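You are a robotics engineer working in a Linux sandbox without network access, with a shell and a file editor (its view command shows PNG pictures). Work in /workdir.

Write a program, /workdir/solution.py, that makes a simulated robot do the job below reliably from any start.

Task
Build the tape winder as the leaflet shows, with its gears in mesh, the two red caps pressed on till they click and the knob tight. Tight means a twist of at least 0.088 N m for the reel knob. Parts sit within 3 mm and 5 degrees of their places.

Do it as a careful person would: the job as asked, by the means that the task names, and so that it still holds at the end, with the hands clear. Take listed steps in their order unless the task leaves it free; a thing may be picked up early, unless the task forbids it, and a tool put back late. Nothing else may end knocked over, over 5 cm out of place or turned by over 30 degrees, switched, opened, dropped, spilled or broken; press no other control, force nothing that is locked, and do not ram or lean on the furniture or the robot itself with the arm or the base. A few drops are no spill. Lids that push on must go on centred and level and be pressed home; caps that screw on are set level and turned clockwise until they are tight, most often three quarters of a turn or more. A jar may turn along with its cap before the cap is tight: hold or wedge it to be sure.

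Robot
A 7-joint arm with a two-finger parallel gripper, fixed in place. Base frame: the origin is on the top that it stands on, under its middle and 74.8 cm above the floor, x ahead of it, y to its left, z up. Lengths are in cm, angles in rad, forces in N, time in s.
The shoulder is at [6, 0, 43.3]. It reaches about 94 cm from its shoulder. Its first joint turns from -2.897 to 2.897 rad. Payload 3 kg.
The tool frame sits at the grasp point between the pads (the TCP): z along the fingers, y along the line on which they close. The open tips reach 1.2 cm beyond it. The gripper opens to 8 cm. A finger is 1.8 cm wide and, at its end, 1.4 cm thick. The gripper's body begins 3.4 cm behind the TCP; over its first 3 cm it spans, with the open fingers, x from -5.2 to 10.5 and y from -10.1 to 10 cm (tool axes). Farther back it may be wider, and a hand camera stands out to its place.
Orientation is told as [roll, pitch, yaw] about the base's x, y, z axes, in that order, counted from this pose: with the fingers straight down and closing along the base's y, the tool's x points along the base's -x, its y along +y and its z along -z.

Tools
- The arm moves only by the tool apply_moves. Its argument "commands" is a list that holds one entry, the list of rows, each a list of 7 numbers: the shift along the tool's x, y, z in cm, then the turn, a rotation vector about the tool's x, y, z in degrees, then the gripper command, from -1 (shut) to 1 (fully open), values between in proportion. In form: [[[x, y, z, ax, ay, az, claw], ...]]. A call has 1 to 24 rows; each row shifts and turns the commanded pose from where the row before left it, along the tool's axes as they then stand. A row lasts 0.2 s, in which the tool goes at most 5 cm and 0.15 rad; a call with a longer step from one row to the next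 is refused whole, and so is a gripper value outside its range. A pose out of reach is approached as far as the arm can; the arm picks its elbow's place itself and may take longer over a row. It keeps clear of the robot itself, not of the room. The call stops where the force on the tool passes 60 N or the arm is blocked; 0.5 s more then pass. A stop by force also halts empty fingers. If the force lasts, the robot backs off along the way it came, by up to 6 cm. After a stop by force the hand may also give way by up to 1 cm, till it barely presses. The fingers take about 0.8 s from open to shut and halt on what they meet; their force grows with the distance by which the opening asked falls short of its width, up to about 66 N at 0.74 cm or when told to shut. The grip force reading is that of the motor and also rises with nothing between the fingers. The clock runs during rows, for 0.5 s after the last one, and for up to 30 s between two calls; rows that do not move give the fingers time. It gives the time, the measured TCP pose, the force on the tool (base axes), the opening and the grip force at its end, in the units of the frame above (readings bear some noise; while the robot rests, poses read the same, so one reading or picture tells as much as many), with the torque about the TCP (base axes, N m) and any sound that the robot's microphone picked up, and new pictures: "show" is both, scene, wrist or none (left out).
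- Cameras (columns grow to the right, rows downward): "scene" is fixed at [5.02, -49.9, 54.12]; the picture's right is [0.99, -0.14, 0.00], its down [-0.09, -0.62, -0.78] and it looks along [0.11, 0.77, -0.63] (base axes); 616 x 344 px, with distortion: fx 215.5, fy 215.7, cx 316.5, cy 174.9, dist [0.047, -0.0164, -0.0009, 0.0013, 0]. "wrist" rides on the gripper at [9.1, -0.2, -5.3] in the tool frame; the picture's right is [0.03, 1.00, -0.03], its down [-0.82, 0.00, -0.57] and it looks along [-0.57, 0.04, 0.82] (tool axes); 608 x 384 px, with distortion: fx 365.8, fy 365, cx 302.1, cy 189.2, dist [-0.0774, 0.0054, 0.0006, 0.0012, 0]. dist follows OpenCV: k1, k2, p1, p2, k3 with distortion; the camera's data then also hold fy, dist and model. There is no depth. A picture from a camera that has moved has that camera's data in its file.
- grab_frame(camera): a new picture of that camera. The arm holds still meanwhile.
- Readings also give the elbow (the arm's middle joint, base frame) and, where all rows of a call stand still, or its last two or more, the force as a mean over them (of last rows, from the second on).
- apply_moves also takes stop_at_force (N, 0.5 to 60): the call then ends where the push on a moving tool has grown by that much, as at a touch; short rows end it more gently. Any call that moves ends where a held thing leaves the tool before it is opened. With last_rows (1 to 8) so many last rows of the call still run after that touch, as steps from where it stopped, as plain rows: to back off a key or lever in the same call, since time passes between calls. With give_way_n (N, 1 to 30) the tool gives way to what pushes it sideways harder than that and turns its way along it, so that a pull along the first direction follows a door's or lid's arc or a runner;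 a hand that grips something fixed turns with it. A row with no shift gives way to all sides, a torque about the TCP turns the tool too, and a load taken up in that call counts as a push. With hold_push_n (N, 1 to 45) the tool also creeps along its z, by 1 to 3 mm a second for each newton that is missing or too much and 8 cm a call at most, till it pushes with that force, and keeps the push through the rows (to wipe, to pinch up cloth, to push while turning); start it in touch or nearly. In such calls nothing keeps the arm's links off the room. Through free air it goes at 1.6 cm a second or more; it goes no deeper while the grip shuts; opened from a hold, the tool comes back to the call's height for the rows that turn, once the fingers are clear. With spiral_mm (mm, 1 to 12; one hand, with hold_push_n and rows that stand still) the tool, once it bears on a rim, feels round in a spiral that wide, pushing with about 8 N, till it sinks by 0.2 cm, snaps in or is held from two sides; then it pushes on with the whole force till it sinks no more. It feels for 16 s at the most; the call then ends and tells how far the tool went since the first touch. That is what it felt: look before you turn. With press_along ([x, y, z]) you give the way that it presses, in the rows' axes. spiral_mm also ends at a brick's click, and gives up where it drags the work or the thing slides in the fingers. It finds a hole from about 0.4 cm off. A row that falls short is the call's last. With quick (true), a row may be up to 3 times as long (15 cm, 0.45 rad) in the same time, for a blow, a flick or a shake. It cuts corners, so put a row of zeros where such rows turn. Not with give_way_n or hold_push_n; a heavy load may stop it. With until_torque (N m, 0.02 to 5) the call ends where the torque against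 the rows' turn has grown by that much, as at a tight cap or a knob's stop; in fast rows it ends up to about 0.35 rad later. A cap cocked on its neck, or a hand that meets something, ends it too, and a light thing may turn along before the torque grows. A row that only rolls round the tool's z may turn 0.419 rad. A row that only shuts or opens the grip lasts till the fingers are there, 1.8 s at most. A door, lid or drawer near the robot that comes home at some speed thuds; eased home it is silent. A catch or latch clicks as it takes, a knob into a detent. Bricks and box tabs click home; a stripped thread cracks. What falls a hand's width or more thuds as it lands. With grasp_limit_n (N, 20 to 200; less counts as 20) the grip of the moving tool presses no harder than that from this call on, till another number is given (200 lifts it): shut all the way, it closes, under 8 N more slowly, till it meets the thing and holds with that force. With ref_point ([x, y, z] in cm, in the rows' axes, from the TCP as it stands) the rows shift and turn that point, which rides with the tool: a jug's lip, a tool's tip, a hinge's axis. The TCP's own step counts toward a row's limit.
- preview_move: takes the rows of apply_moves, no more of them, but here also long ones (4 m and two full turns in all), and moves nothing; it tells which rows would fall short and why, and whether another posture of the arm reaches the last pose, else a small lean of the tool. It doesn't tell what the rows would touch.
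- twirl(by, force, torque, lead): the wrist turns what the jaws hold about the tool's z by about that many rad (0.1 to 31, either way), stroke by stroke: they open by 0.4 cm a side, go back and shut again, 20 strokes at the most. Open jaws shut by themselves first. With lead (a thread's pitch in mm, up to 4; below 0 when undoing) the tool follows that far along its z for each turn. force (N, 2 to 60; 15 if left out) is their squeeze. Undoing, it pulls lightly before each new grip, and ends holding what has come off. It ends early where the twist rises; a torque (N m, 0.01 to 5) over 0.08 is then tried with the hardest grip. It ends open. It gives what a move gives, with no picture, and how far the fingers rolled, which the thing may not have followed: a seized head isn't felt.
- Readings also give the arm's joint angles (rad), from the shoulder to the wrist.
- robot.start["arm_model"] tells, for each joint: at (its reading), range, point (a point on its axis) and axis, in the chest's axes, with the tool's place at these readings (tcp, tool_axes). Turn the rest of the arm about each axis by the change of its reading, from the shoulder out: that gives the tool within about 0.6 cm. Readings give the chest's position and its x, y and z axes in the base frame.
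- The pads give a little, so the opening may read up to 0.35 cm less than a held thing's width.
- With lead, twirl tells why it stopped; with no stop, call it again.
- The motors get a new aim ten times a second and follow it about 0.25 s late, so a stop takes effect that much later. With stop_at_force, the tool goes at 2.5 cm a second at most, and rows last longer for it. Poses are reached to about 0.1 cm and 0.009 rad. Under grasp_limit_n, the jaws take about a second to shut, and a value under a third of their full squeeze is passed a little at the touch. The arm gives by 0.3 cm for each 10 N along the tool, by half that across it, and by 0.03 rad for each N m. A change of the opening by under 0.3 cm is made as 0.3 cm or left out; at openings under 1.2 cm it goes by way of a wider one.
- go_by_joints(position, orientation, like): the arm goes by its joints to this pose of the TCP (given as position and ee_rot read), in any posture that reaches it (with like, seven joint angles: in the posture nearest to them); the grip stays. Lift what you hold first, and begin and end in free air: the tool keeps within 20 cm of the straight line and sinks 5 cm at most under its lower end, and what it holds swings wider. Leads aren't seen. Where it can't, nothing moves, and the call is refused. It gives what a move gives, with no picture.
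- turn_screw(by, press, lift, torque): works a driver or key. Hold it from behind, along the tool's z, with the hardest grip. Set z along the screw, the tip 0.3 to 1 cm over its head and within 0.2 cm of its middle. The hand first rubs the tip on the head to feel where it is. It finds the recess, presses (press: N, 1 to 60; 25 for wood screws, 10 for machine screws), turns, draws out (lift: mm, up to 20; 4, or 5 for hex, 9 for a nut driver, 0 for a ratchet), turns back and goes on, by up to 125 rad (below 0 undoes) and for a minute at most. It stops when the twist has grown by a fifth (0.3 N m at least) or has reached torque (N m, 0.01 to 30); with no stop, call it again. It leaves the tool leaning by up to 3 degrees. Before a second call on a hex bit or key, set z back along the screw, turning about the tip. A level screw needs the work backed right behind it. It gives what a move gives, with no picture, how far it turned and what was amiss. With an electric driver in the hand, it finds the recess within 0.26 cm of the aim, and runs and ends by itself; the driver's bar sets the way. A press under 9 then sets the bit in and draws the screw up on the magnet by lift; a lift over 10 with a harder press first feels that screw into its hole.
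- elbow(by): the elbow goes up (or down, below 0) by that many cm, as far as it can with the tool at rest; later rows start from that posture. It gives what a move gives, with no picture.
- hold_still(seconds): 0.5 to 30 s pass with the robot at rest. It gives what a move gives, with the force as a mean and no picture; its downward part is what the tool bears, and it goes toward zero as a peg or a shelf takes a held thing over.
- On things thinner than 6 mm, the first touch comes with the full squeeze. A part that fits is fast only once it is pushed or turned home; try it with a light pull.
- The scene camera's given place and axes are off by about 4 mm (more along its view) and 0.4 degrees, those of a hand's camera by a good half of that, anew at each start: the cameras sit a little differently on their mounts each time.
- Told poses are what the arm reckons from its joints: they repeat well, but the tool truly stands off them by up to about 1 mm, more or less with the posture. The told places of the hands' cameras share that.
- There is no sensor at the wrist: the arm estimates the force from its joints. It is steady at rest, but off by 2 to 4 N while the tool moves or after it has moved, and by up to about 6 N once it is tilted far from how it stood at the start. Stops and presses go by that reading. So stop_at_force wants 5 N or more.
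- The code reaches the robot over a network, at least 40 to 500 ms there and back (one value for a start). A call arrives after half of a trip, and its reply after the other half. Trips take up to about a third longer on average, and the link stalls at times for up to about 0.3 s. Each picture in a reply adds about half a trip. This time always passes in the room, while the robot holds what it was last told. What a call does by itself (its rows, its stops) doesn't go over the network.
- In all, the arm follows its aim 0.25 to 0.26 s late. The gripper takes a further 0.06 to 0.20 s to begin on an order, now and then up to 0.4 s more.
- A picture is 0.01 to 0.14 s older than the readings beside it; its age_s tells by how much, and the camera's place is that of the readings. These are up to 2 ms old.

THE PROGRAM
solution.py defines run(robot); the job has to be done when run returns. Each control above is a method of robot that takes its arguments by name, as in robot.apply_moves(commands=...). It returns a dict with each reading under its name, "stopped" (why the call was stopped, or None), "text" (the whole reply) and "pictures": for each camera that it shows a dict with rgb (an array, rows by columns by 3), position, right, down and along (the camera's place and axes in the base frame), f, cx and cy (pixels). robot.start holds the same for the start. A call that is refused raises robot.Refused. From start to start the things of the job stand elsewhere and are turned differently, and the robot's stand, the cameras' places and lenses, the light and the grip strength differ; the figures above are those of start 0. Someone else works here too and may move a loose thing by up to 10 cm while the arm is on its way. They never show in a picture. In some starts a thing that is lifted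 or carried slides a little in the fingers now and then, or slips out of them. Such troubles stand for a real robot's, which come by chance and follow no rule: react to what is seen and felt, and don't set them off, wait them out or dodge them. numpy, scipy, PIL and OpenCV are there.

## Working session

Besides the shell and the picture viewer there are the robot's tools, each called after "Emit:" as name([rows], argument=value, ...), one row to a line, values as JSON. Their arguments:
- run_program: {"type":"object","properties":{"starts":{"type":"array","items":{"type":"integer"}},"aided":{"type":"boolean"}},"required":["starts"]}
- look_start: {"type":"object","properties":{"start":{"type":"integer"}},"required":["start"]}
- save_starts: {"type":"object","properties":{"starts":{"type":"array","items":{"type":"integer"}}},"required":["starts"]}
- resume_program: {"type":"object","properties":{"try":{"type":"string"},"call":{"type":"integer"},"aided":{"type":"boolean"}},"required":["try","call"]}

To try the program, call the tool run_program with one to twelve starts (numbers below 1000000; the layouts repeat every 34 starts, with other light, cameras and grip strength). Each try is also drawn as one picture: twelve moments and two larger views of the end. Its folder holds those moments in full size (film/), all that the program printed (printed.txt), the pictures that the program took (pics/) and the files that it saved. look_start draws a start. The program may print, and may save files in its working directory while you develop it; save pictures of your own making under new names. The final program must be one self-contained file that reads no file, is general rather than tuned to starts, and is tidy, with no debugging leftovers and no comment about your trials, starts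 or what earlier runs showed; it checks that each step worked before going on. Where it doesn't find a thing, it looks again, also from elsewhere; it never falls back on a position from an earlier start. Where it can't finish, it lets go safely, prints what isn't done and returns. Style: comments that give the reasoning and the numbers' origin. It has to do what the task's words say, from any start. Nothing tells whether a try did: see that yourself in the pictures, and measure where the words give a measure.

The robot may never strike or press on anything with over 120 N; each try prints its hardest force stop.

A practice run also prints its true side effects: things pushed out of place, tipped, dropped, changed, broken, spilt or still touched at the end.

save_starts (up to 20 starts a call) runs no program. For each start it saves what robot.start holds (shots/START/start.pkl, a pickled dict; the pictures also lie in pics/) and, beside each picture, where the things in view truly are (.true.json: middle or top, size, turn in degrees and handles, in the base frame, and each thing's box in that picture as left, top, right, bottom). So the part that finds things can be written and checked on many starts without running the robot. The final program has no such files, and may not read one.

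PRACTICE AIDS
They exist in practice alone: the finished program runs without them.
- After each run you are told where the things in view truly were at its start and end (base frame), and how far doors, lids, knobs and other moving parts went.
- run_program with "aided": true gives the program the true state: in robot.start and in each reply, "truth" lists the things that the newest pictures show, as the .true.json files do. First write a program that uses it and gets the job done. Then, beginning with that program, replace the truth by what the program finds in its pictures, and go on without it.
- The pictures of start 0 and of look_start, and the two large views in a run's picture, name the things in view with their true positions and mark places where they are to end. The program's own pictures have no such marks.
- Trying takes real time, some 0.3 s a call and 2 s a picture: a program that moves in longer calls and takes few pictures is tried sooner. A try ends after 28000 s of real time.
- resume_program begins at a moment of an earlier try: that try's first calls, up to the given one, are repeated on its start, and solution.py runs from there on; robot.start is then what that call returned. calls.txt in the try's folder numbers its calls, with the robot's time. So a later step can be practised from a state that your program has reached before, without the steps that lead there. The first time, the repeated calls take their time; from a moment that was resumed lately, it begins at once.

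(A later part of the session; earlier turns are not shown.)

```bash
cd /workdir && ls -la . src dev runs && cat src/a_geometry.py src/b_shapes.py
```

```text
.:
total 40
drwxr-xr-x  8 agent agent 4096 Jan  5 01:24 .
drwxr-xr-x 22 root  root  4096 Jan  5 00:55 ..
drwxr-xr-x  2 agent agent 4096 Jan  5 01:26 dev
drwxr-xr-x  2 agent agent 4096 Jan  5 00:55 pics
drwxr-xr-x  7 agent agent 4096 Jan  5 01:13 runs
drwxr-xr-x 39 agent agent 4096 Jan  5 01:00 shots
-rw-r--r--  1 agent agent 5155 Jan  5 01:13 solution.py
drwxr-xr-x  2 agent agent 4096 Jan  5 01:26 src
drwxr-xr-x  3 agent agent 4096 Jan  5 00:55 start0

dev:
total 6340
drwxr-xr-x 2 agent agent    4096 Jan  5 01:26 .
drwxr-xr-x 8 agent agent    4096 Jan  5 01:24 ..
-rw-r--r-- 1 agent agent    1570 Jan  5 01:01 base0.py
-rw-r--r-- 1 agent agent    5175 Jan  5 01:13 exp1.py
-rw-r--r-- 1 agent agent    2248 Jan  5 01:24 findbase.py
-rw-r--r-- 1 agent agent   93789 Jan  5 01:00 layouts.pkl
-rw-r--r-- 1 agent agent 2252436 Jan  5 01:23 m.png
-rw-r--r-- 1 agent agent 1945657 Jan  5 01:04 m1.png
-rw-r--r-- 1 agent agent 2118352 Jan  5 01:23 m2.png
-rw-r--r-- 1 agent agent    1203 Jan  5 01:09 m_base.py
-rw-r--r-- 1 agent agent     597 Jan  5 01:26 m_leaf.py
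-rw-r--r-- 1 agent agent    2594 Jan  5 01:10 m_parts.py
-rw-r--r-- 1 agent agent    3022 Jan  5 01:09 metro.py
-rw-r--r-- 1 agent agent     326 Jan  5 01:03 mont.py
-rw-r--r-- 1 agent agent     278 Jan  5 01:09 mount0.pkl
-rw-r--r-- 1 agent agent    1116 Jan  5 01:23 room.py
-rw-r--r-- 1 agent agent    1820 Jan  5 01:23 room2.py
-rw-r--r-- 1 agent agent     844 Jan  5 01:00 survey.py
-rw-r--r-- 1 agent agent    1076 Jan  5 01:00 survey2.py
-rw-r--r-- 1 agent agent    5205 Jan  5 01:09 vis.py

runs:
total 28
drwxr-xr-x 7 agent agent 4096 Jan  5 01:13 .
drwxr-xr-x 8 agent agent 4096 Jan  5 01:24 ..
drwxr-xr-x 3 agent agent 4096 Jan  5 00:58 002_start1
drwxr-xr-x 4 agent agent 4096 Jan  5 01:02 004_start0
drwxr-xr-x 4 agent agent 4096 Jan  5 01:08 005_start0
drwxr-xr-x 4 agent agent 4096 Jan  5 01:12 006_start0
drwxr-xr-x 4 agent agent 4096 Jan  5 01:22 007_start0

src:
total 56
drwxr-xr-x 2 agent agent  4096 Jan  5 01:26 .
drwxr-xr-x 8 agent agent  4096 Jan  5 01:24 ..
-rw-r--r-- 1 agent agent  4678 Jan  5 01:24 a_geometry.py
-rw-r--r-- 1 agent agent 12399 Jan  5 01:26 b_shapes.py
-rw-r--r-- 1 agent agent  5127 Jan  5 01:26 c_fit.py
-rw-r--r-- 1 agent agent  5726 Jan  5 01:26 e_arm.py
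-rw-r--r-- 1 agent agent  6556 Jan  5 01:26 f_room.py
"""Builds the tape winder as its leaflet shows.

The hand camera is calibrated on the winder's base. Every part is then found by its colour,
measured by fitting its drawing to the edges in the pictures, taken, measured again between the
fingers and lowered on to its spindle under a force stop. Units are cm, rad and N.
"""
import itertools
from dataclasses import dataclass

import cv2
import numpy as np
from scipy.spatial.transform import Rotation

# ---------------------------------------------------------------------------------------------
# Poses and pictures
# ---------------------------------------------------------------------------------------------

X, Y, Z = np.eye(3)
FINGERS_DOWN = np.diag([-1.0, 1.0, -1.0])   # the tool's axes at roll = pitch = yaw = 0


def turn(vector):
    return Rotation.from_rotvec(vector).as_matrix()


def turn_vector(matrix):
    return Rotation.from_matrix(matrix).as_rotvec()


def tool_axes(roll, pitch, yaw):
    return Rotation.from_euler("xyz", [roll, pitch, yaw]).as_matrix() @ FINGERS_DOWN


def norm(v):
    return np.linalg.norm(v, axis=-1)


def unit(v):
    return v / np.maximum(norm(v), 1e-12)[..., None]


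def wrap(angle, period=2 * np.pi):
    return (angle + period / 2) % period - period / 2


class Pose:
    """A frame: its axes are the columns of R, its origin is p."""

    def __init__(self, R=np.eye(3), p=(0, 0, 0)):
        self.R, self.p = np.array(R, float), np.array(p, float)

    def __matmul__(self, other):
        return Pose(self.R @ other.R, self.R @ other.p + self.p)

    def inv(self):
        return Pose(self.R.T, -self.R.T @ self.p)

    def out(self, points):
        return np.asarray(points, float) @ self.R.T + self.p

    def into(self, points):
        return (np.asarray(points, float) - self.p) @ self.R

    def shifted(self, by):
        return Pose(self.R, self.p + by)

    def toward(self, other, share):
        swing = turn(share * turn_vector(other.R @ self.R.T))
        return Pose(swing @ self.R, self.p + share * (other.p - self.p))

    def angle_to(self, other):
        return norm(turn_vector(other.R @ self.R.T))

    @property
    def yaw(self):
        return np.arctan2(self.R[1, 0], self.R[0, 0])

    @property
    def tilt(self):
        return np.arccos(np.clip(self.R[2, 2], -1, 1))


class View:
    """A picture with its camera. `mount` is the camera's true pose in its told one; all views of
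    the hand camera share that object, so that a calibration also corrects the earlier ones."""

    def __init__(self, picture, mount=Pose(), tool=None, opening=8.0):
        self.rgb = np.ascontiguousarray(picture["rgb"])
        self.image = cv2.GaussianBlur(self.rgb.astype(np.float32), (0, 0), 0.6)
        axes = np.column_stack([picture["right"], picture["down"], picture["along"]])
        self.told = Pose(turn(turn_vector(axes)), picture["position"])
        self.focal = np.array([picture["f"], picture.get("fy", picture["f"])])
        self.middle = np.array([picture["cx"], picture["cy"]])
        self.dist = np.array(picture.get("dist", np.zeros(5)), float)
        self.mount, self.tool, self.opening = mount, tool, opening

    @property
    def camera(self):
        return self.told @ self.mount

    def project(self, points):
        q = self.camera.into(points)
        depth = np.maximum(q[..., 2], 1e-2)
        x, y = q[..., 0] / depth, q[..., 1] / depth
        k1, k2, p1, p2, k3 = self.dist
        x, y = np.clip(x, -4, 4), np.clip(y, -4, 4)
        rr = np.minimum(x * x + y * y, 4.0)     # the lens model folds back outside the picture
        gain = 1 + rr * (k1 + rr * (k2 + rr * k3))
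        bent = [x * gain + 2 * p1 * x * y + p2 * (rr + 2 * x * x),
                y * gain + 2 * p2 * x * y + p1 * (rr + 2 * y * y)]
        return np.stack(bent, -1) * self.focal + self.middle

    def on_level(self, pixel, height):
        """The point at that height which the pixel shows."""
        lens = np.array([[self.focal[0], 0, self.middle[0]],
                         [0, self.focal[1], self.middle[1]], [0, 0, 1]])
        flat = cv2.undistortPoints(np.array([[pixel]], float), lens, self.dist)[0, 0]
        ray = self.camera.R @ [*flat, 1.0]
        return self.camera.p + ray * (height - self.camera.p[2]) / min(ray[2], -1e-3)

    def framed(self, pixels, border=3):
        return np.all((pixels > border) & (pixels < np.array(self.rgb.shape[1::-1]) - 1 - border), -1)


def sample(image, pixels, method=cv2.INTER_LINEAR):
    """The image's values at a table of pixel places."""
    pixels = pixels.astype(np.float32)
    return cv2.remap(image, pixels[..., 0], pixels[..., 1], method, borderMode=cv2.BORDER_REPLICATE)


# ---------------------------------------------------------------------------------------------
# Drawings: every thing is a stack of upright cylinders and prisms
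# ---------------------------------------------------------------------------------------------

SPACING = 0.12      # between the points of an edge: about 3 pixels at working distance


def line(a, b, spacing=SPACING):
    """Points along an edge. Each row holds the point and the edge's direction."""
    a, b = np.array(a, float), np.array(b, float)
    n = max(1, round(norm(b - a) / spacing))
    return np.c_[a + np.outer((np.arange(n) + 0.5) / n, b - a), np.tile(unit(b - a), (n, 1))]


def loop(corners, z, spacing=SPACING):
    return np.vstack([line([*a, z], [*b, z], spacing) for a, b in zip(corners, np.roll(corners, -1, 0))])


def ring(radius, z, at=(0, 0)):
    a = np.linspace(0, 2 * np.pi, int(2 * np.pi * radius / SPACING) + 1, endpoint=False)
    c, s = np.cos(a), np.sin(a)
    return np.c_[at[0] + radius * c, at[1] + radius * s, 0 * a + z, -s, c, 0 * a]


def oblong(x0, x1, half_width):
    return np.array([[x0, -half_width], [x1, -half_width], [x1, half_width], [x0, half_width]])


def square(side):
    return oblong(-side / 2, side / 2, side / 2)


def teeth(count):
    """Outline of a gear of module 2.5 mm with a tooth on its x axis."""
    pitch = 0.125 * count
    flank = [(r, np.arcsin(width / 2 / r))
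             for r, width in ((pitch - 0.315, 0.42), (pitch, 0.34), (pitch + 0.247, 0.125))]
    tooth = [(r, -a) for r, a in flank] + flank[::-1]
    return np.array([[r * np.cos(a + at), r * np.sin(a + at)]
                     for at in np.arange(count) * 2 * np.pi / count for r, a in tooth])


class Cylinder:
    SKIN = 0.012    # taken off in sight tests, so that a solid doesn't hide its own visible edges

    def __init__(self, radius, z0, z1, at=(0, 0)):
        self.radius, self.z0, self.z1, self.at = radius, z0, z1, np.array(at, float)
        self.rims = np.vstack([ring(radius, z0, at), ring(radius, z1, at)])

    def edges(self, eye):
        away = eye[:2] - self.at
        if norm(away) < 1.05 * self.radius:
            return self.rims
        grazing = np.arctan2(away[1], away[0]) + np.array([-1, 1]) * np.arccos(self.radius / norm(away))
        sides = self.at + self.radius * np.c_[np.cos(grazing), np.sin(grazing)]
        return np.vstack([self.rims] + [line([*q, self.z0], [*q, self.z1]) for q in sides])

    def span(self, points, eye):
        """From which share to which the lines from the points to the eye run in the cylinder."""
        start, way = points[:, :2] - self.at, eye - points
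        aa = np.maximum((way[:, :2] ** 2).sum(1), 1e-12)
        nearest = -(start * way[:, :2]).sum(1) / aa
        half = np.sqrt(np.maximum(nearest ** 2 - ((start ** 2).sum(1) - (self.radius - self.SKIN) ** 2) / aa, 0))
        rise = np.where(abs(way[:, 2]) < 1e-9, 1e-9, way[:, 2])
        faces = (np.array([[self.z0 + self.SKIN], [self.z1 - self.SKIN]]) - points[:, 2]) / rise
        return (np.maximum(np.maximum(nearest - half, faces.min(0)), 0),
                np.minimum(np.minimum(nearest + half, faces.max(0)), 1))

    def hides(self, points, eye):
        enter, leave = self.span(points, eye)
        return leave > enter


class Prism(Cylinder):
    """Its outline has one radius in each direction from its middle."""

    def __init__(self, corners, z0, z1, spacing=SPACING):
        at = corners.mean(0)
        super().__init__(norm(corners - at).max(), z0, z1, at)
        self.corners = corners
        self.rims = np.vstack([loop(corners, z0, spacing), loop(corners, z1, spacing)])
        self.uprights = np.array([line([*q, z0], [*q, z1], 1.5 * spacing) for q in corners])
        sides = unit(np.roll(corners, -1, 0) - corners)
        self.after = np.c_[sides[:, 1], -sides[:, 0]]       # outward normals beside each corner
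        self.before = np.roll(self.after, 1, 0)
        outline = loop(corners, 0, 0.02)[:, :2] - at
        bearings = np.arctan2(outline[:, 1], outline[:, 0])
        self.bearings, self.radii = np.sort(bearings), norm(outline)[np.argsort(bearings)]

    def edges(self, eye):
        away = eye[:2] - self.corners
        sharp = (self.before * self.after).sum(1) < 0.3
        grazed = (self.before * away).sum(1) * (self.after * away).sum(1) < 0
        return np.vstack([self.rims, self.uprights[sharp | grazed].reshape(-1, 6)])

    def hides(self, points, eye):
        enter, leave = self.span(points, eye)
        hidden = leave > enter
        shares = np.linspace(enter[hidden], leave[hidden], 14, axis=1)[..., None]
        q = (points[hidden, None] + shares * (eye - points[hidden, None]))[..., :2] - self.at
        limit = np.interp(np.arctan2(q[..., 1], q[..., 0]), self.bearings, self.radii)
        hidden[hidden] = (norm(q) < limit - self.SKIN).any(1)
        return hidden


class Shape:
    """Solids, and marks on their faces such as the mouths of holes."""

    def __init__(self, solids, marks=()):
        self.solids, self.marks = solids, list(marks)
        self.height = max(s.z1 for s in solids)
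        walls = np.vstack([np.c_[s.rims[:, :2], np.full(len(s.rims), z)] for s in solids
                           for z in np.linspace(s.z0, s.z1, int((s.z1 - s.z0) / 0.5) + 2)])
        self.cloud = walls[np.unique(np.round(walls / 0.3), axis=0, return_index=True)[1]]
        self.middle = (self.cloud.max(0) + self.cloud.min(0)) / 2
        self.radius = norm((self.cloud - self.middle)[:, :2]).max()


@dataclass
class Thing:
    """A drawing at a place and a size."""
    shape: Shape
    pose: Pose
    scale: float

    def at(self, pose):
        return Thing(self.shape, pose, self.scale)

    def place(self, points):
        return self.pose.out(np.asarray(points) * self.scale)

    def local(self, points):
        return self.pose.into(points) / self.scale

    @property
    def cloud(self):
        return self.place(self.shape.cloud)

    @property
    def middle(self):
        return self.place(self.shape.middle)

    def hides(self, points, eye):
        points, eye = self.local(points), self.local(eye)
        return np.any([s.hides(points, eye) for s in self.shape.solids], 0)

    def seen_edges(self, view, others=()):
        """Points and directions of the edges that the view should show."""
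        eye = view.camera.p
        edges = np.vstack([s.edges(self.local(eye)) for s in self.shape.solids] + self.shape.marks)
        points, directions = self.place(edges[:, :3]), edges[:, 3:] @ self.pose.R.T
        seen = view.framed(view.project(points)) & ~behind_fingers(view, points)
        for thing in (self, *others):
            seen[seen] = ~thing.hides(points[seen], eye)
        return points[seen], directions[seen]

    def silhouette(self, view):
        mask = np.zeros(view.rgb.shape[:2], np.uint8)
        for solid in self.shape.solids:
            pixels = np.round(view.project(self.place(solid.rims[:, :3]))).astype(np.int32)
            cv2.fillConvexPoly(mask, cv2.convexHull(pixels), 1)
        return mask > 0


TIP = 1.2           # the fingertips reach so far beyond the TCP


def finger_boxes(opening):
    """Low and high corners, in the tool's frame, of boxes round the fingers. These are 1.8 by
    1.4 cm at their ends and thicken toward the hand."""
    boxes = []
    for z0, z1, half, thick in ((0.2, TIP, 0.9, 1.6), (-1.0, 0.2, 0.95, 2.1), (-3.4, -1.0, 1.05, 2.7)):
        inner, outer = opening / 2, opening / 2 + thick
        boxes += [[[-half, inner, z0], [half, outer, z1]], [[-half, -outer, z0], [half, -inner, z1]]]
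    return np.array(boxes)


def lines_cross(points, eye, boxes):
    """Which of the lines from the points to the eye run through one of the boxes."""
    way = (eye - points)[:, None, None]
    shares = (boxes - points[:, None, None]) / np.where(abs(way) < 1e-9, 1e-9, way)
    return (np.maximum(shares.min(2).max(-1), 0) < np.minimum(shares.max(2).min(-1), 1)).any(1)


def behind_fingers(view, points):
    # The millimetre of margin keeps the fingers' own outline from being taken for a part's.
    boxes = finger_boxes(view.opening) + [[-0.1], [0.1]]
    return lines_cross(view.tool.into(points), view.tool.into(view.camera.p), boxes)


# ---------------------------------------------------------------------------------------------
# The kit. Measured from close pictures and given for a base plate 20 cm long; all of it scales
# with the plate. The base's x runs from the crank to the roller, its y toward the leaflet.
# ---------------------------------------------------------------------------------------------

CRANK_PIN, IDLER_PIN, REEL_PIN, ROLLER_PIN = (-6.192, 0), (-2.13, 0), (0.93, 0), (7.609, -1.602)
PIN_TOPS = {CRANK_PIN: 5.75, IDLER_PIN: 3.35, REEL_PIN: 7.8, ROLLER_PIN: 6.55}
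PLATE_TOP = 1.4


def spindle(at, shoulder, tip_radius):
    return [Cylinder(0.776, 1.54, 1.57, at), Cylinder(0.394, 1.57, shoulder, at),
            Cylinder(tip_radius, shoulder + 0.1, PIN_TOPS[at] - 0.08, at)]


def bored(solids, *radii):
    return Shape(solids, [ring(r, z) for r in radii for z in (0, solids[-1].z1)])


def gear(count, height):
    return bored([Prism(teeth(count), 0, 0.985), Cylinder(1.045, 0.985, 2.39),
                  Prism(square(1.385), 2.39, height)], 0.43)


BASE = Shape([Prism(oblong(-9.969, 9.969, 4.418), 0.35, 1.325, 0.3),
              *spindle(CRANK_PIN, 5.0, 0.277), *spindle(IDLER_PIN, 2.59, 0.277), *spindle(REEL_PIN, 7.02, 0.25),
              Cylinder(0.693, 1.42, 3.77, ROLLER_PIN), Cylinder(0.394, 3.77, 6.48, ROLLER_PIN)])


@dataclass(eq=False)
class Kind:
    name: str
    shape: Shape
    colour: str
    width: float        # between the pads
    tips: float         # height over the part's foot of the lowest place that the pads may touch
    grip_top: float     # and of the highest
    period: float = 0   # degrees of spin after which it is the same again; 0 if it is round
    flats: tuple = ()   # bearings in degrees along which the pads may close; any if there are none
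    two_faced: bool = False     # it may go on either way up


QUARTERS = (0, 90, 180, 270)
LARGE_GEAR = Kind("large gear", gear(20, 3.39), "white", 1.4, 2.4, 3.4, 90, QUARTERS)
REEL_GEAR = Kind("reel gear", gear(12, 3.99), "blue", 1.4, 2.45, 4.0, 90, QUARTERS)
# The idler is held across two gaps, so that each pad bears on two teeth.
IDLER = Kind("idler gear", bored([Prism(teeth(12), 0, 0.985)], 0.43), "yellow", 3.4, 0.05, 1.0,
             30, tuple(range(15, 360, 30)), two_faced=True)
CAP = Kind("red cap", Shape([Cylinder(0.746, 0, 1.04)]), "red", 1.5, 0.05, 1.05)
CRANK = Kind("crank", Shape([Cylinder(1.342, 0, 0.98), Prism(oblong(-3.66, -1.1, 0.63), 0, 0.75),
                             Cylinder(0.69, 1.05, 3.42, (-3.0, 0))],
                            [loop(square(1.48), z) for z in (0, 0.98)]),
             "black", 2.7, 0.03, 1.0, 360, (90, 270))
ROLLER = Kind("guide roller", bored([Cylinder(1.085, 0, 0.27), Cylinder(0.79, 0.27, 1.92),
                                     Cylinder(1.085, 1.92, 2.19)], 0.43),
              "brass", 2.2, 0.7, 2.2, two_faced=True)
LOWER_FLANGE = Kind("lower flange", Shape([Cylinder(2.785, 0, 0.28), Cylinder(1.186, 0.28, 1.685)],
                                          [loop(square(1.485), z) for z in (0, 1.685)]),
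                    "orange", 2.4, 0.3, 1.7, 90)
COIL = Kind("tape coil", bored([Cylinder(2.39, 0, 1.335)], 1.25, 1.39), "black", 4.8, 0.05, 1.35,
            two_faced=True)
UPPER_FLANGE = Kind("upper flange", bored([Cylinder(2.785, 0, 0.28), Cylinder(0.975, 0.28, 1.28)], 0.425),
                    "teal", 2.0, 0.3, 1.3)
KNOB = Kind("reel knob", Shape([Cylinder(1.37, 0, 1.18)]), "black", 2.8, 0.05, 1.2)
KINDS = (LARGE_GEAR, REEL_GEAR, IDLER, CAP, CRANK, ROLLER, LOWER_FLANGE, COIL, UPPER_FLANGE, KNOB)


@dataclass(eq=False)
class Step:
    kind: Kind
    pin: tuple
    seat: float         # height of the part's foot over the board once it is home


# The leaflet's pictures 2 to 10, in their order.
STEPS = (Step(LARGE_GEAR, CRANK_PIN, 1.6), Step(REEL_GEAR, REEL_PIN, 1.6),
         Step(IDLER, IDLER_PIN, 1.6), Step(CAP, IDLER_PIN, 2.65),
         Step(ROLLER, ROLLER_PIN, 3.8), Step(CRANK, CRANK_PIN, 4.0), Step(CAP, CRANK_PIN, 5.05),
         Step(LOWER_FLANGE, REEL_PIN, 4.0), Step(COIL, REEL_PIN, 4.3),
         Step(UPPER_FLANGE, REEL_PIN, 5.7), Step(KNOB, REEL_PIN, 7.05))
```

```bash
cd /workdir && cat src/c_fit.py src/e_arm.py src/f_room.py dev/findbase.py dev/mont.py
```

```text
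# ---------------------------------------------------------------------------------------------
# Fitting drawings to pictures
# ---------------------------------------------------------------------------------------------

COARSE_TO_FINE = (7, 5, 3.5, 2.5, 1.5, 1.5)     # pixels within which edges are sought, round by round
FINE = (3, 2, 1.5, 1.5)


def match_edges(view, points, directions, reach):
    """Seeks a colour step across each edge point. Gives how many pixels off it lies, how distinct
    it is (0 to 1), and how many pixels a shift of the point by a cm along each axis would make."""
    if not len(points):
        return np.zeros(0), np.zeros(0), np.zeros((0, 3))
    pixels = view.project(points)
    slopes = (view.project(points[:, None] + 0.01 * np.eye(3)) - pixels[:, None]) * 100
    along = unit(np.einsum("ni,nij->nj", directions, slopes))
    across = np.c_[-along[:, 1], along[:, 0]]
    offsets = np.arange(-reach - 1, reach + 1.01, 0.5)
    track = pixels[:, None] + across[:, None] * offsets[:, None]
    left, right = (sample(view.image, track + side * along[:, None], cv2.INTER_CUBIC) for side in (-1, 1))
    profile = (left + right) / 2
    step = norm(profile[:, 2:] - profile[:, :-2])
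    peaks = (step[:, 1:-1] >= step[:, :-2]) & (step[:, 1:-1] > step[:, 2:])
    # An edge that crosses the track aslant also differs from left to right, and isn't this one.
    aslant = norm(left - right)[:, 2:-2]
    distinct = peaks * step[:, 1:-1] ** 2 / (step[:, 1:-1] ** 2 + aslant ** 2 + 7.0 ** 2)
    best = (distinct * step[:, 1:-1] ** 0.25 * np.exp(-(offsets[2:-2] / reach) ** 2)).argmax(1)
    rows = np.arange(len(points))
    a, b, c = (step[rows, best + k] for k in range(3))
    miss = offsets[best + 2] + np.clip(0.25 * (a - c) / np.minimum(a - 2 * b + c, -1e-6), -0.25, 0.25)
    return miss, distinct[rows, best], np.einsum("nij,nj->ni", slopes, across)


def robust_step(slopes, misses, weights, reach, prior_slopes, prior_misses):
    """Least squares in which edges far from the consensus count little. The prior's rows come in
    standard deviations; one edge point is worth about one pixel, as neighbours share their errors."""
    step = np.zeros(slopes.shape[1])
    for width in (0.6, 0.4, 0.25, 0.25):
        w = weights / (1 + ((misses - slopes @ step) / (width * reach)) ** 2)
        step = np.linalg.solve(slopes.T @ (slopes * w[:, None]) + prior_slopes.T @ prior_slopes,
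                               slopes.T @ (w * misses) + prior_slopes.T @ prior_misses)
    return step


def fit(thing, views, play, reaches=COARSE_TO_FINE, others=(), axes=np.eye(3)):
    """Moves a thing on to its edges in the views. `play` tells how far off it is expected to be:
    three shifts along `axes` and three turns about them."""
    first = thing.pose
    stiffness = np.kron(np.eye(2), axes.T) / np.array(play, float)[:, None]
    for reach in reaches:
        rows = []
        for view in views:
            points, directions = thing.seen_edges(view, others)
            miss, weight, slope = match_edges(view, points, directions, reach)
            rows.append(np.c_[slope, np.cross(points - thing.pose.p, slope), miss, weight])
        rows = np.vstack(rows)
        back = np.r_[first.p - thing.pose.p, turn_vector(first.R @ thing.pose.R.T)]
        step = robust_step(rows[:, :6], rows[:, 6], rows[:, 7], reach, stiffness, stiffness @ back)
        thing = thing.at(Pose(turn(step[3:]) @ thing.pose.R, thing.pose.p + step[:3]))
    return thing


def support(thing, view, others=()):
    """Which share of a thing's edges the view bears out."""
    miss, weight, _ = match_edges(view, *thing.seen_edges(view, others), 2)
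    return (weight * np.exp(-(miss / 0.8) ** 2)).sum() / max(len(miss), 20)


def calibrate(base, views, reaches):
    """Fits the base's pose, the kit's scale and the camera's seat on its mount together. The views
    need different turns and leans of the hand, or the last can't be told from the first."""
    mount = views[0].mount
    # The mount is said to be off by some 2.5 mm and a quarter degree; the base lies level.
    stiffness = np.diag(1 / np.array([3, 3, 1, 0.003, 0.003, 0.2, 0.05] + [0.25] * 3 + [0.005] * 3))
    for reach in reaches:
        rows = []
        for view in views:
            points, directions = base.seen_edges(view)
            miss, weight, slope = match_edges(view, points, directions, reach)
            arm, camera = points - base.pose.p, view.camera
            rows.append(np.c_[slope, np.cross(arm, slope), (arm * slope).sum(1), -slope @ camera.R,
                              -np.cross(points - camera.p, slope) @ camera.R, miss, weight])
        rows = np.vstack(rows)
        back = np.r_[0, 0, 0, np.cross(base.pose.R[:, 2], Z), 0, -mount.p, -turn_vector(mount.R)]
        step = robust_step(rows[:, :13], rows[:, 13], rows[:, 14], reach, stiffness, stiffness @ back)
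        base = Thing(BASE, Pose(turn(step[3:6]) @ base.pose.R, base.pose.p + step[:3]), base.scale * (1 + step[6]))
        moved = mount @ Pose(turn(step[10:]), step[7:10])
        mount.R, mount.p = moved.R, moved.p
    return base


# ---------------------------------------------------------------------------------------------
# The arm
# ---------------------------------------------------------------------------------------------

class Trouble(Exception):
    """A step didn't work out; the text says how."""


class Linkage:
    """The arm's kinematics as the robot tells them, for many postures at once."""

    def __init__(self, start):
        model = start["arm_model"]
        chest = Pose(np.transpose(start["chest axes"]), start["chest position"])
        self.at, self.range = np.array(model["at"]), np.array(model["range"])
        self.points, self.axes = chest.out(model["point"]), unit(np.array(model["axis"]) @ chest.R.T)
        self.tool = Pose(tool_axes(*start["ee_rot"]), start["position"])
        self.shoulder = self.points[0]

    def forward(self, joints):
        """Points on the joints' axes, these axes, and the tool's axes and place."""
        R, p = np.tile(np.eye(3), (len(joints), 1, 1)), np.zeros((len(joints), 3))
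        points, axes = [], []
        for point, axis, angle in zip(self.points, self.axes, (joints - self.at).T):
            points.append(R @ point + p)
            axes.append(R @ axis)
            R = R @ turn(np.outer(angle, axis))
            p = points[-1] - R @ point
        return np.stack(points, 1), np.stack(axes, 1), R @ self.tool.R, R @ self.tool.p + p

    def postures(self, poses, swivel, seed=None):
        """Joint angles for the poses, and which poses they reach. The spare freedom is spent on
        keeping the third joint near `swivel` (above 0 the elbow leans to the right)."""
        goal_R, goal_p = np.array([q.R for q in poses]), np.array([q.p for q in poses])
        low, high = self.range[:, 0] + 0.04, self.range[:, 1] - 0.04
        low[3] = 0.5        # the elbow is straight at 0.47
        if seed is None:
            bearing = np.arctan2(goal_p[:, 1] - self.shoulder[1], goal_p[:, 0] - self.shoulder[0])
            yaw, roll = np.arctan2(-goal_R[:, 0, 1], goal_R[:, 1, 1]), self.range[6].mean()
            joints = np.tile([0, 0.5, swivel, 2.2, 0, 0.4, 0], (len(poses), 1))
            joints[:, 0], joints[:, 6] = bearing - swivel, roll + wrap(bearing - yaw - roll)
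        else:
            joints = np.tile(seed, (len(poses), 1))
        liking = np.array([0, 0, 0.3, 0, 0.1, 0, 0])
        for _ in range(45):
            points, axes, R, p = self.forward(joints)
            # A radian weighs as much as 30 cm.
            error = np.c_[goal_p - p, 30 * turn_vector(goal_R @ R.transpose(0, 2, 1))]
            slopes = np.concatenate([np.cross(axes, p[:, None] - points), 30 * axes], 2)
            pull = (slopes @ error[..., None])[..., 0] + liking * (np.eye(7)[2] * swivel - joints)
            damping = np.ones_like(joints) * (0.3 + 4 * norm(error)[:, None]) + liking
            for _ in range(2):      # the second time with the joints held that press on their limits
                matrix = slopes @ slopes.transpose(0, 2, 1) + damping[..., None] * np.eye(7)
                step = np.linalg.solve(matrix, pull[..., None])[..., 0]
                damping = damping + 1e7 * ((joints <= low) & (step < 0) | (joints >= high) & (step > 0))
            joints = np.clip(joints + step / np.maximum(1, abs(step).max(1) / 0.4)[:, None], low, high)
        return joints, norm(error) < 0.06


class Arm:
    """Moves the tool and keeps the newest readings."""

    def __init__(self, robot):
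        self.robot, self.linkage, self.mount = robot, Linkage(robot.start), Pose()
        self.claw, self.sounds = 1.0, ""
        self.note(robot.start)
        self.aim = self.pose        # the commanded pose, from which rows count
        self.camera = self.pose.inv() @ View(robot.start["pictures"]["wrist"]).told

    def note(self, reply):
        self.pose = Pose(tool_axes(*reply["ee_rot"]), reply["position"])
        self.joints, self.opening = np.array(reply["joint angles"]), reply["gripper_width"]
        self.sounds += " " + str(reply.get("heard", ""))
        self.reply = reply

    def look(self):
        picture = self.robot.grab_frame(camera="wrist")["pictures"]["wrist"]
        return View(picture, self.mount, self.pose, self.opening)

    def glide(self, goal, speed=12.0, **options):
        """Goes straight to the goal at about so many cm a second. Tells whether nothing stopped it."""
        start = self.aim
        count = int(max(norm(goal.p - start.p) / (0.2 * speed), start.angle_to(goal) / 0.12)) + 1
        poses = [start.toward(goal, k / count) for k in range(count + 1)]
        rows = [np.r_[a.into(b.p), np.degrees(turn_vector(a.R.T @ b.R)), self.claw].tolist()
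                for a, b in zip(poses, poses[1:])]
        for first in range(0, count, 24):
            self.note(self.robot.apply_moves(commands=[rows[first:first + 24]], **options))
            if self.reply["stopped"] or "out of reach" in self.reply["text"]:
                self.aim = self.pose
                return False
        self.aim = goal
        return True

    def swing(self, goal, joints):
        """Goes by the joints to the goal in the given posture. Tells whether nothing stopped it."""
        angles = Rotation.from_matrix(goal.R @ FINGERS_DOWN).as_euler("xyz")
        self.note(self.robot.go_by_joints(position=goal.p.tolist(), orientation=angles.tolist(),
                                          like=joints.tolist()))
        self.aim = self.pose if self.reply["stopped"] else goal
        return not self.reply["stopped"]

    def jaws(self, opening, **options):
        self.claw = float(np.clip(opening / 4 - 1, -1, 1))
        self.note(self.robot.apply_moves(commands=[[[0, 0, 0, 0, 0, 0, self.claw]] * 2], **options))


# ---------------------------------------------------------------------------------------------
# Keeping clear of things
# ---------------------------------------------------------------------------------------------

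# The hand's body in the tool's frame: 20 cm long, and slimmer toward the fingers.
HAND_BOXES = np.array([[[-2.2, -10.3, -5.4], [2.2, 10.3, -3.4]], [[-3.2, -10.4, -12.6], [3.2, 10.4, -5.4]]])
# The robot's own mounting plate, the turntable under it, the arm's foot and the mast, in its frame.
STAND_BOXES = np.array([[[-20, -13.3, 7], [14.8, 24, 10.2]], [[-12, -12, -1], [12, 12, 7]],
                        [[-10, -7.5, 10], [13, 7.5, 24]], [[-19, 12, 10], [-12, 19, 100]]])
# In the base's frame, with some cm to spare: the wall shelves over the back of the bench, and the
# bench beyond the board's far end, where other things lie.
FURNITURE_BOXES = np.array([[[-90, 15, 58], [90, 60, 130]], [[39.5, -25, -1], [80, 25, 5.5]]])
BOARD_THICKNESS = 0.82
SWIVELS = (0.15, 0.7, -0.4)     # the elbow is best a little on the side away from the shelves


def box_gaps(points, boxes):
    """Distance from each point to the nearest of the boxes; below zero inside one."""
    nearest = np.full(points.shape[:-1], np.inf)
    for low, high in boxes:
        beyond = np.maximum(low - points, points - high)
        nearest = np.minimum(nearest, norm(np.maximum(beyond, 0)) + np.minimum(beyond.max(-1), 0))
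    return nearest


def box_points(boxes, spacing):
    grids = [np.meshgrid(*[np.linspace(a, b, int((b - a) / spacing) + 2) for a, b in zip(*box)]) for box in boxes]
    return np.vstack([np.reshape(grid, (3, -1)).T for grid in grids])


class Room:
    """What is known to stand round the arm."""

    def __init__(self, arm, base):
        self.arm, self.base = arm, base
        # Until they are measured, the board is taken to be everywhere and the leaflet to run along
        # all of its back edge.
        self.board = np.array([[-60, -40, -BOARD_THICKNESS], [60, 40, 0]], float)
        self.leaflet, self.leaflet_width = Pose(p=(0, 11, -BOARD_THICKNESS)), 76.0
        self.loose = []         # (kind, thing) of the parts that lie about
        self.mounted = {}       # step: thing
        x, y, z = arm.camera.p
        self.body = np.vstack([HAND_BOXES, [[[x - 1.6, y - 2.4, z - 3.0], [x + 2.4, y + 2.4, z + 1.0]],
                                            [[2, y - 1.5, z - 5.0], [x, y + 1.5, z - 0.3]]]])

    @property
    def bench(self):
        """The base's frame, set level: its origin lies on the board."""
        return Pose(turn(Z * self.base.pose.yaw), self.base.pose.p)

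    @property
    def things(self):
        return [self.base, *self.mounted.values(), *(thing for _, thing in self.loose)]

    def floor_gaps(self, points):
        """Distance of points from the bench, the board and the base's plate."""
        plate = np.array([[-10, -4.5, 0], [10, 4.5, PLATE_TOP]]) * self.base.scale
        top = [[-90, -30, -9], [90, 60, -BOARD_THICKNESS]]
        return box_gaps(self.bench.into(points), [plate, self.board, np.array(top)])

    def wall_gaps(self, points, stand=STAND_BOXES):
        """Distance of points from the furniture, the leaflet and the robot's stand."""
        local = self.bench.into(points)
        x, y, z = np.moveaxis(self.leaflet.into(local), -1, 0)
        leaflet = np.max([abs(x) - self.leaflet_width / 2, z - 29,
                          z * np.sin(LEAFLET_LEAN) - y * np.cos(LEAFLET_LEAN)], 0)
        return np.min([box_gaps(local, FURNITURE_BOXES), box_gaps(points, stand), leaflet], 0)

    def hand_gaps(self, poses, opening, held=None):
        """For each tool pose, how far the fingers with what they hold stay from everything, and how
        far the rest of the hand does. `held` is a thing in the tool's frame."""
        R, p = np.array([q.R for q in poses]), np.array([q.p for q in poses])
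        cloud = np.vstack([thing.cloud for thing in self.things])
        cloud = cloud[norm(cloud[:, None] - p).min(1) < 17]
        local = (cloud - p[:, None]) @ R
        fingers = finger_boxes(opening)
        points = box_points(fingers, 0.9)
        if held:
            fingers = np.vstack([fingers, [[held.cloud.min(0), held.cloud.max(0)]]])
            points = np.vstack([points, held.cloud[::3]])
        gaps = []
        for boxes, own in ((fingers, points), (self.body, box_points(self.body, 2.5))):
            own = own @ R.transpose(0, 2, 1) + p[:, None]
            gaps.append(np.c_[box_gaps(local, boxes), self.floor_gaps(own), self.wall_gaps(own)].min(1))
        return gaps

    def arm_gaps(self, joints):
        """For each posture, how far the links stay from everything. They are taken as balls."""
        points, axes, R, p = self.arm.linkage.forward(joints)
        elbow, wrist, back = points[:, 3], points[:, 4], -R[:, :, 2]
        balls = [(p + 15 * back, 5), (p + 21 * back, 5), (p + 26 * back, 4.5), (wrist, 6),
                 ((2 * wrist + elbow) / 3, 7), ((wrist + 2 * elbow) / 3, 8), (points[:, 2], 7),
                 (elbow + 5 * axes[:, 3], 7), (elbow - 5 * axes[:, 3], 7)]
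        middles, radii = np.stack([b[0] for b in balls], 1), np.array([b[1] for b in balls])
        return (np.minimum(self.wall_gaps(middles), self.floor_gaps(middles) - 2) - radii).min(1)

    def reachable(self, poses):
        """Yields the number and a clear posture of each pose that has one, in their order."""
        for first in range(0, len(poses), 60):
            found = {}
            for swivel in SWIVELS:
                joints, reached = self.arm.linkage.postures(poses[first:first + 60], swivel)
                for k in np.flatnonzero(reached & (self.arm_gaps(joints) > 0.5)):
                    found.setdefault(first + k, joints[k])
            yield from sorted(found.items())

    def swing_is_clear(self, start, end, opening, held):
        """Whether the straight way between two postures is free. Parts can be moved unseen, so it
        also has to pass over the tallest of them (4.4 cm), wherever that may stand."""
        joints = np.linspace(start, end, int(abs(end - start).max() / 0.04) + 3)
        _, _, R, p = self.arm.linkage.forward(joints)
        own = box_points(np.vstack([finger_boxes(opening), self.body]), 30)
        own = np.vstack([own, held.cloud]) if held else own
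        if (own @ R[:, 2].T + p[:, 2]).min() < self.base.pose.p[2] + 4.9 or self.arm_gaps(joints).min() < 0:
            return False
        return np.min(self.hand_gaps([Pose(*q) for q in zip(R, p)], opening, held)) > 0.9


exec(open('../src/a_geometry.py').read())
import pickle,time
from mont import mont
def spot_base(view):
    cell=0.5
    grid=np.arange(-100,100,cell)
    points=np.dstack([*np.meshgrid(grid,grid),np.full((len(grid),)*2,1.5)])
    pixels=view.project(points); shown=view.framed(pixels)
    r,g,b=np.log(sample(view.image,pixels)+10).transpose(2,0,1)
    green=g-(r+b)/2
    green=np.clip(green-np.median(green[shown]),-0.03,0.15) if shown.any() else green
    blue=np.clip(b-r-np.median((b-r)[shown]),-0.05,0.2)
    layers=np.dstack([green*shown,blue*shown,shown]).astype(np.float32)
    best=(-1,None)
    for yaw in np.radians(np.arange(-90,90,3)):
        frame=Pose(turn(Z*yaw))
        u,v=np.meshgrid(np.arange(0,110,cell),np.arange(-45,55,cell))
        m=sample(layers,(frame.out(np.dstack([u,v,0*u]))[...,:2]-grid[0])/cell)
        def mean(du,dv,lu,lv):
            s=cv2.blur(m,(int(lu/cell)|1,int(lv/cell)|1))
            s=np.roll(s,(-int(dv/cell),-int(du/cell)),(0,1))
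            return s[...,:2]/np.maximum(s[...,2:],0.5)
        sides=[mean(0,6.5,19,2),mean(0,-6.5,19,2),mean(12.5,0,2,8),mean(-12.5,0,2,8)]
        sc=(mean(0,0,19,8.5)-np.mean(sides,0))[...,0]
        sides=[mean(0,12,58,3),mean(0,-21.5,58,3),mean(35,-5,3,26),mean(-35,-5,3,26)]
        sc2=(mean(0,-5,62,28)-np.mean(sides,0))[...,1]
        t=(sc+0.6*sc2)*((u>35)&(u<72)&(v>-22)&(v<38))
        k=np.unravel_index(t.argmax(),t.shape)
        if t[k]>best[0]: best=(t[k],Pose(frame.R,frame.out([u[k],v[k],0.3])),sc[k],sc2[k])
    return best
L=pickle.load(open('layouts.pkl','rb'))
def get(s,n): return next((t for t in L[s%34].values() if t['name']==n),None)
np.set_printoptions(precision=1,suppress=True)
for s in range(36):
    d=pickle.load(open(f'../shots/{s}/start.pkl','rb')); b=get(s,'winder base') or get(s,'work board'); ps=Pose(turn(Z*np.radians(b['yaw'])),[*b['centre'][:2],0])
    t=time.time(); r=spot_base(View(d['pictures']['scene']))
    w=d['pictures']['wrist']; tool=Pose(tool_axes(*d['ee_rot']),d['position'])
    print(s,'%.3f %.3f'%(r[2],r[3]),ps.into(r[1].p)[:2],round(np.degrees(r[1].yaw)-b['yaw']),'tcp',ps.into(d['position']),'sh',ps.into([6,0,0])[:2],'cam',tool.into(w['position']),(w['along']@tool.R*100).round())
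print(time.time()-t)
import sys,pickle,cv2,numpy as np
def mont(ims,cols,fn='/workdir/dev/m.png',sc=1):
    ims=[cv2.resize(i,None,fx=sc,fy=sc,interpolation=cv2.INTER_CUBIC) for i in ims]
    while len(ims)%cols: ims.append(np.zeros_like(ims[0]))
    cv2.imwrite(fn,np.vstack([np.hstack(ims[i:i+cols]) for i in range(0,len(ims),cols)])[:,:,::-1])
```

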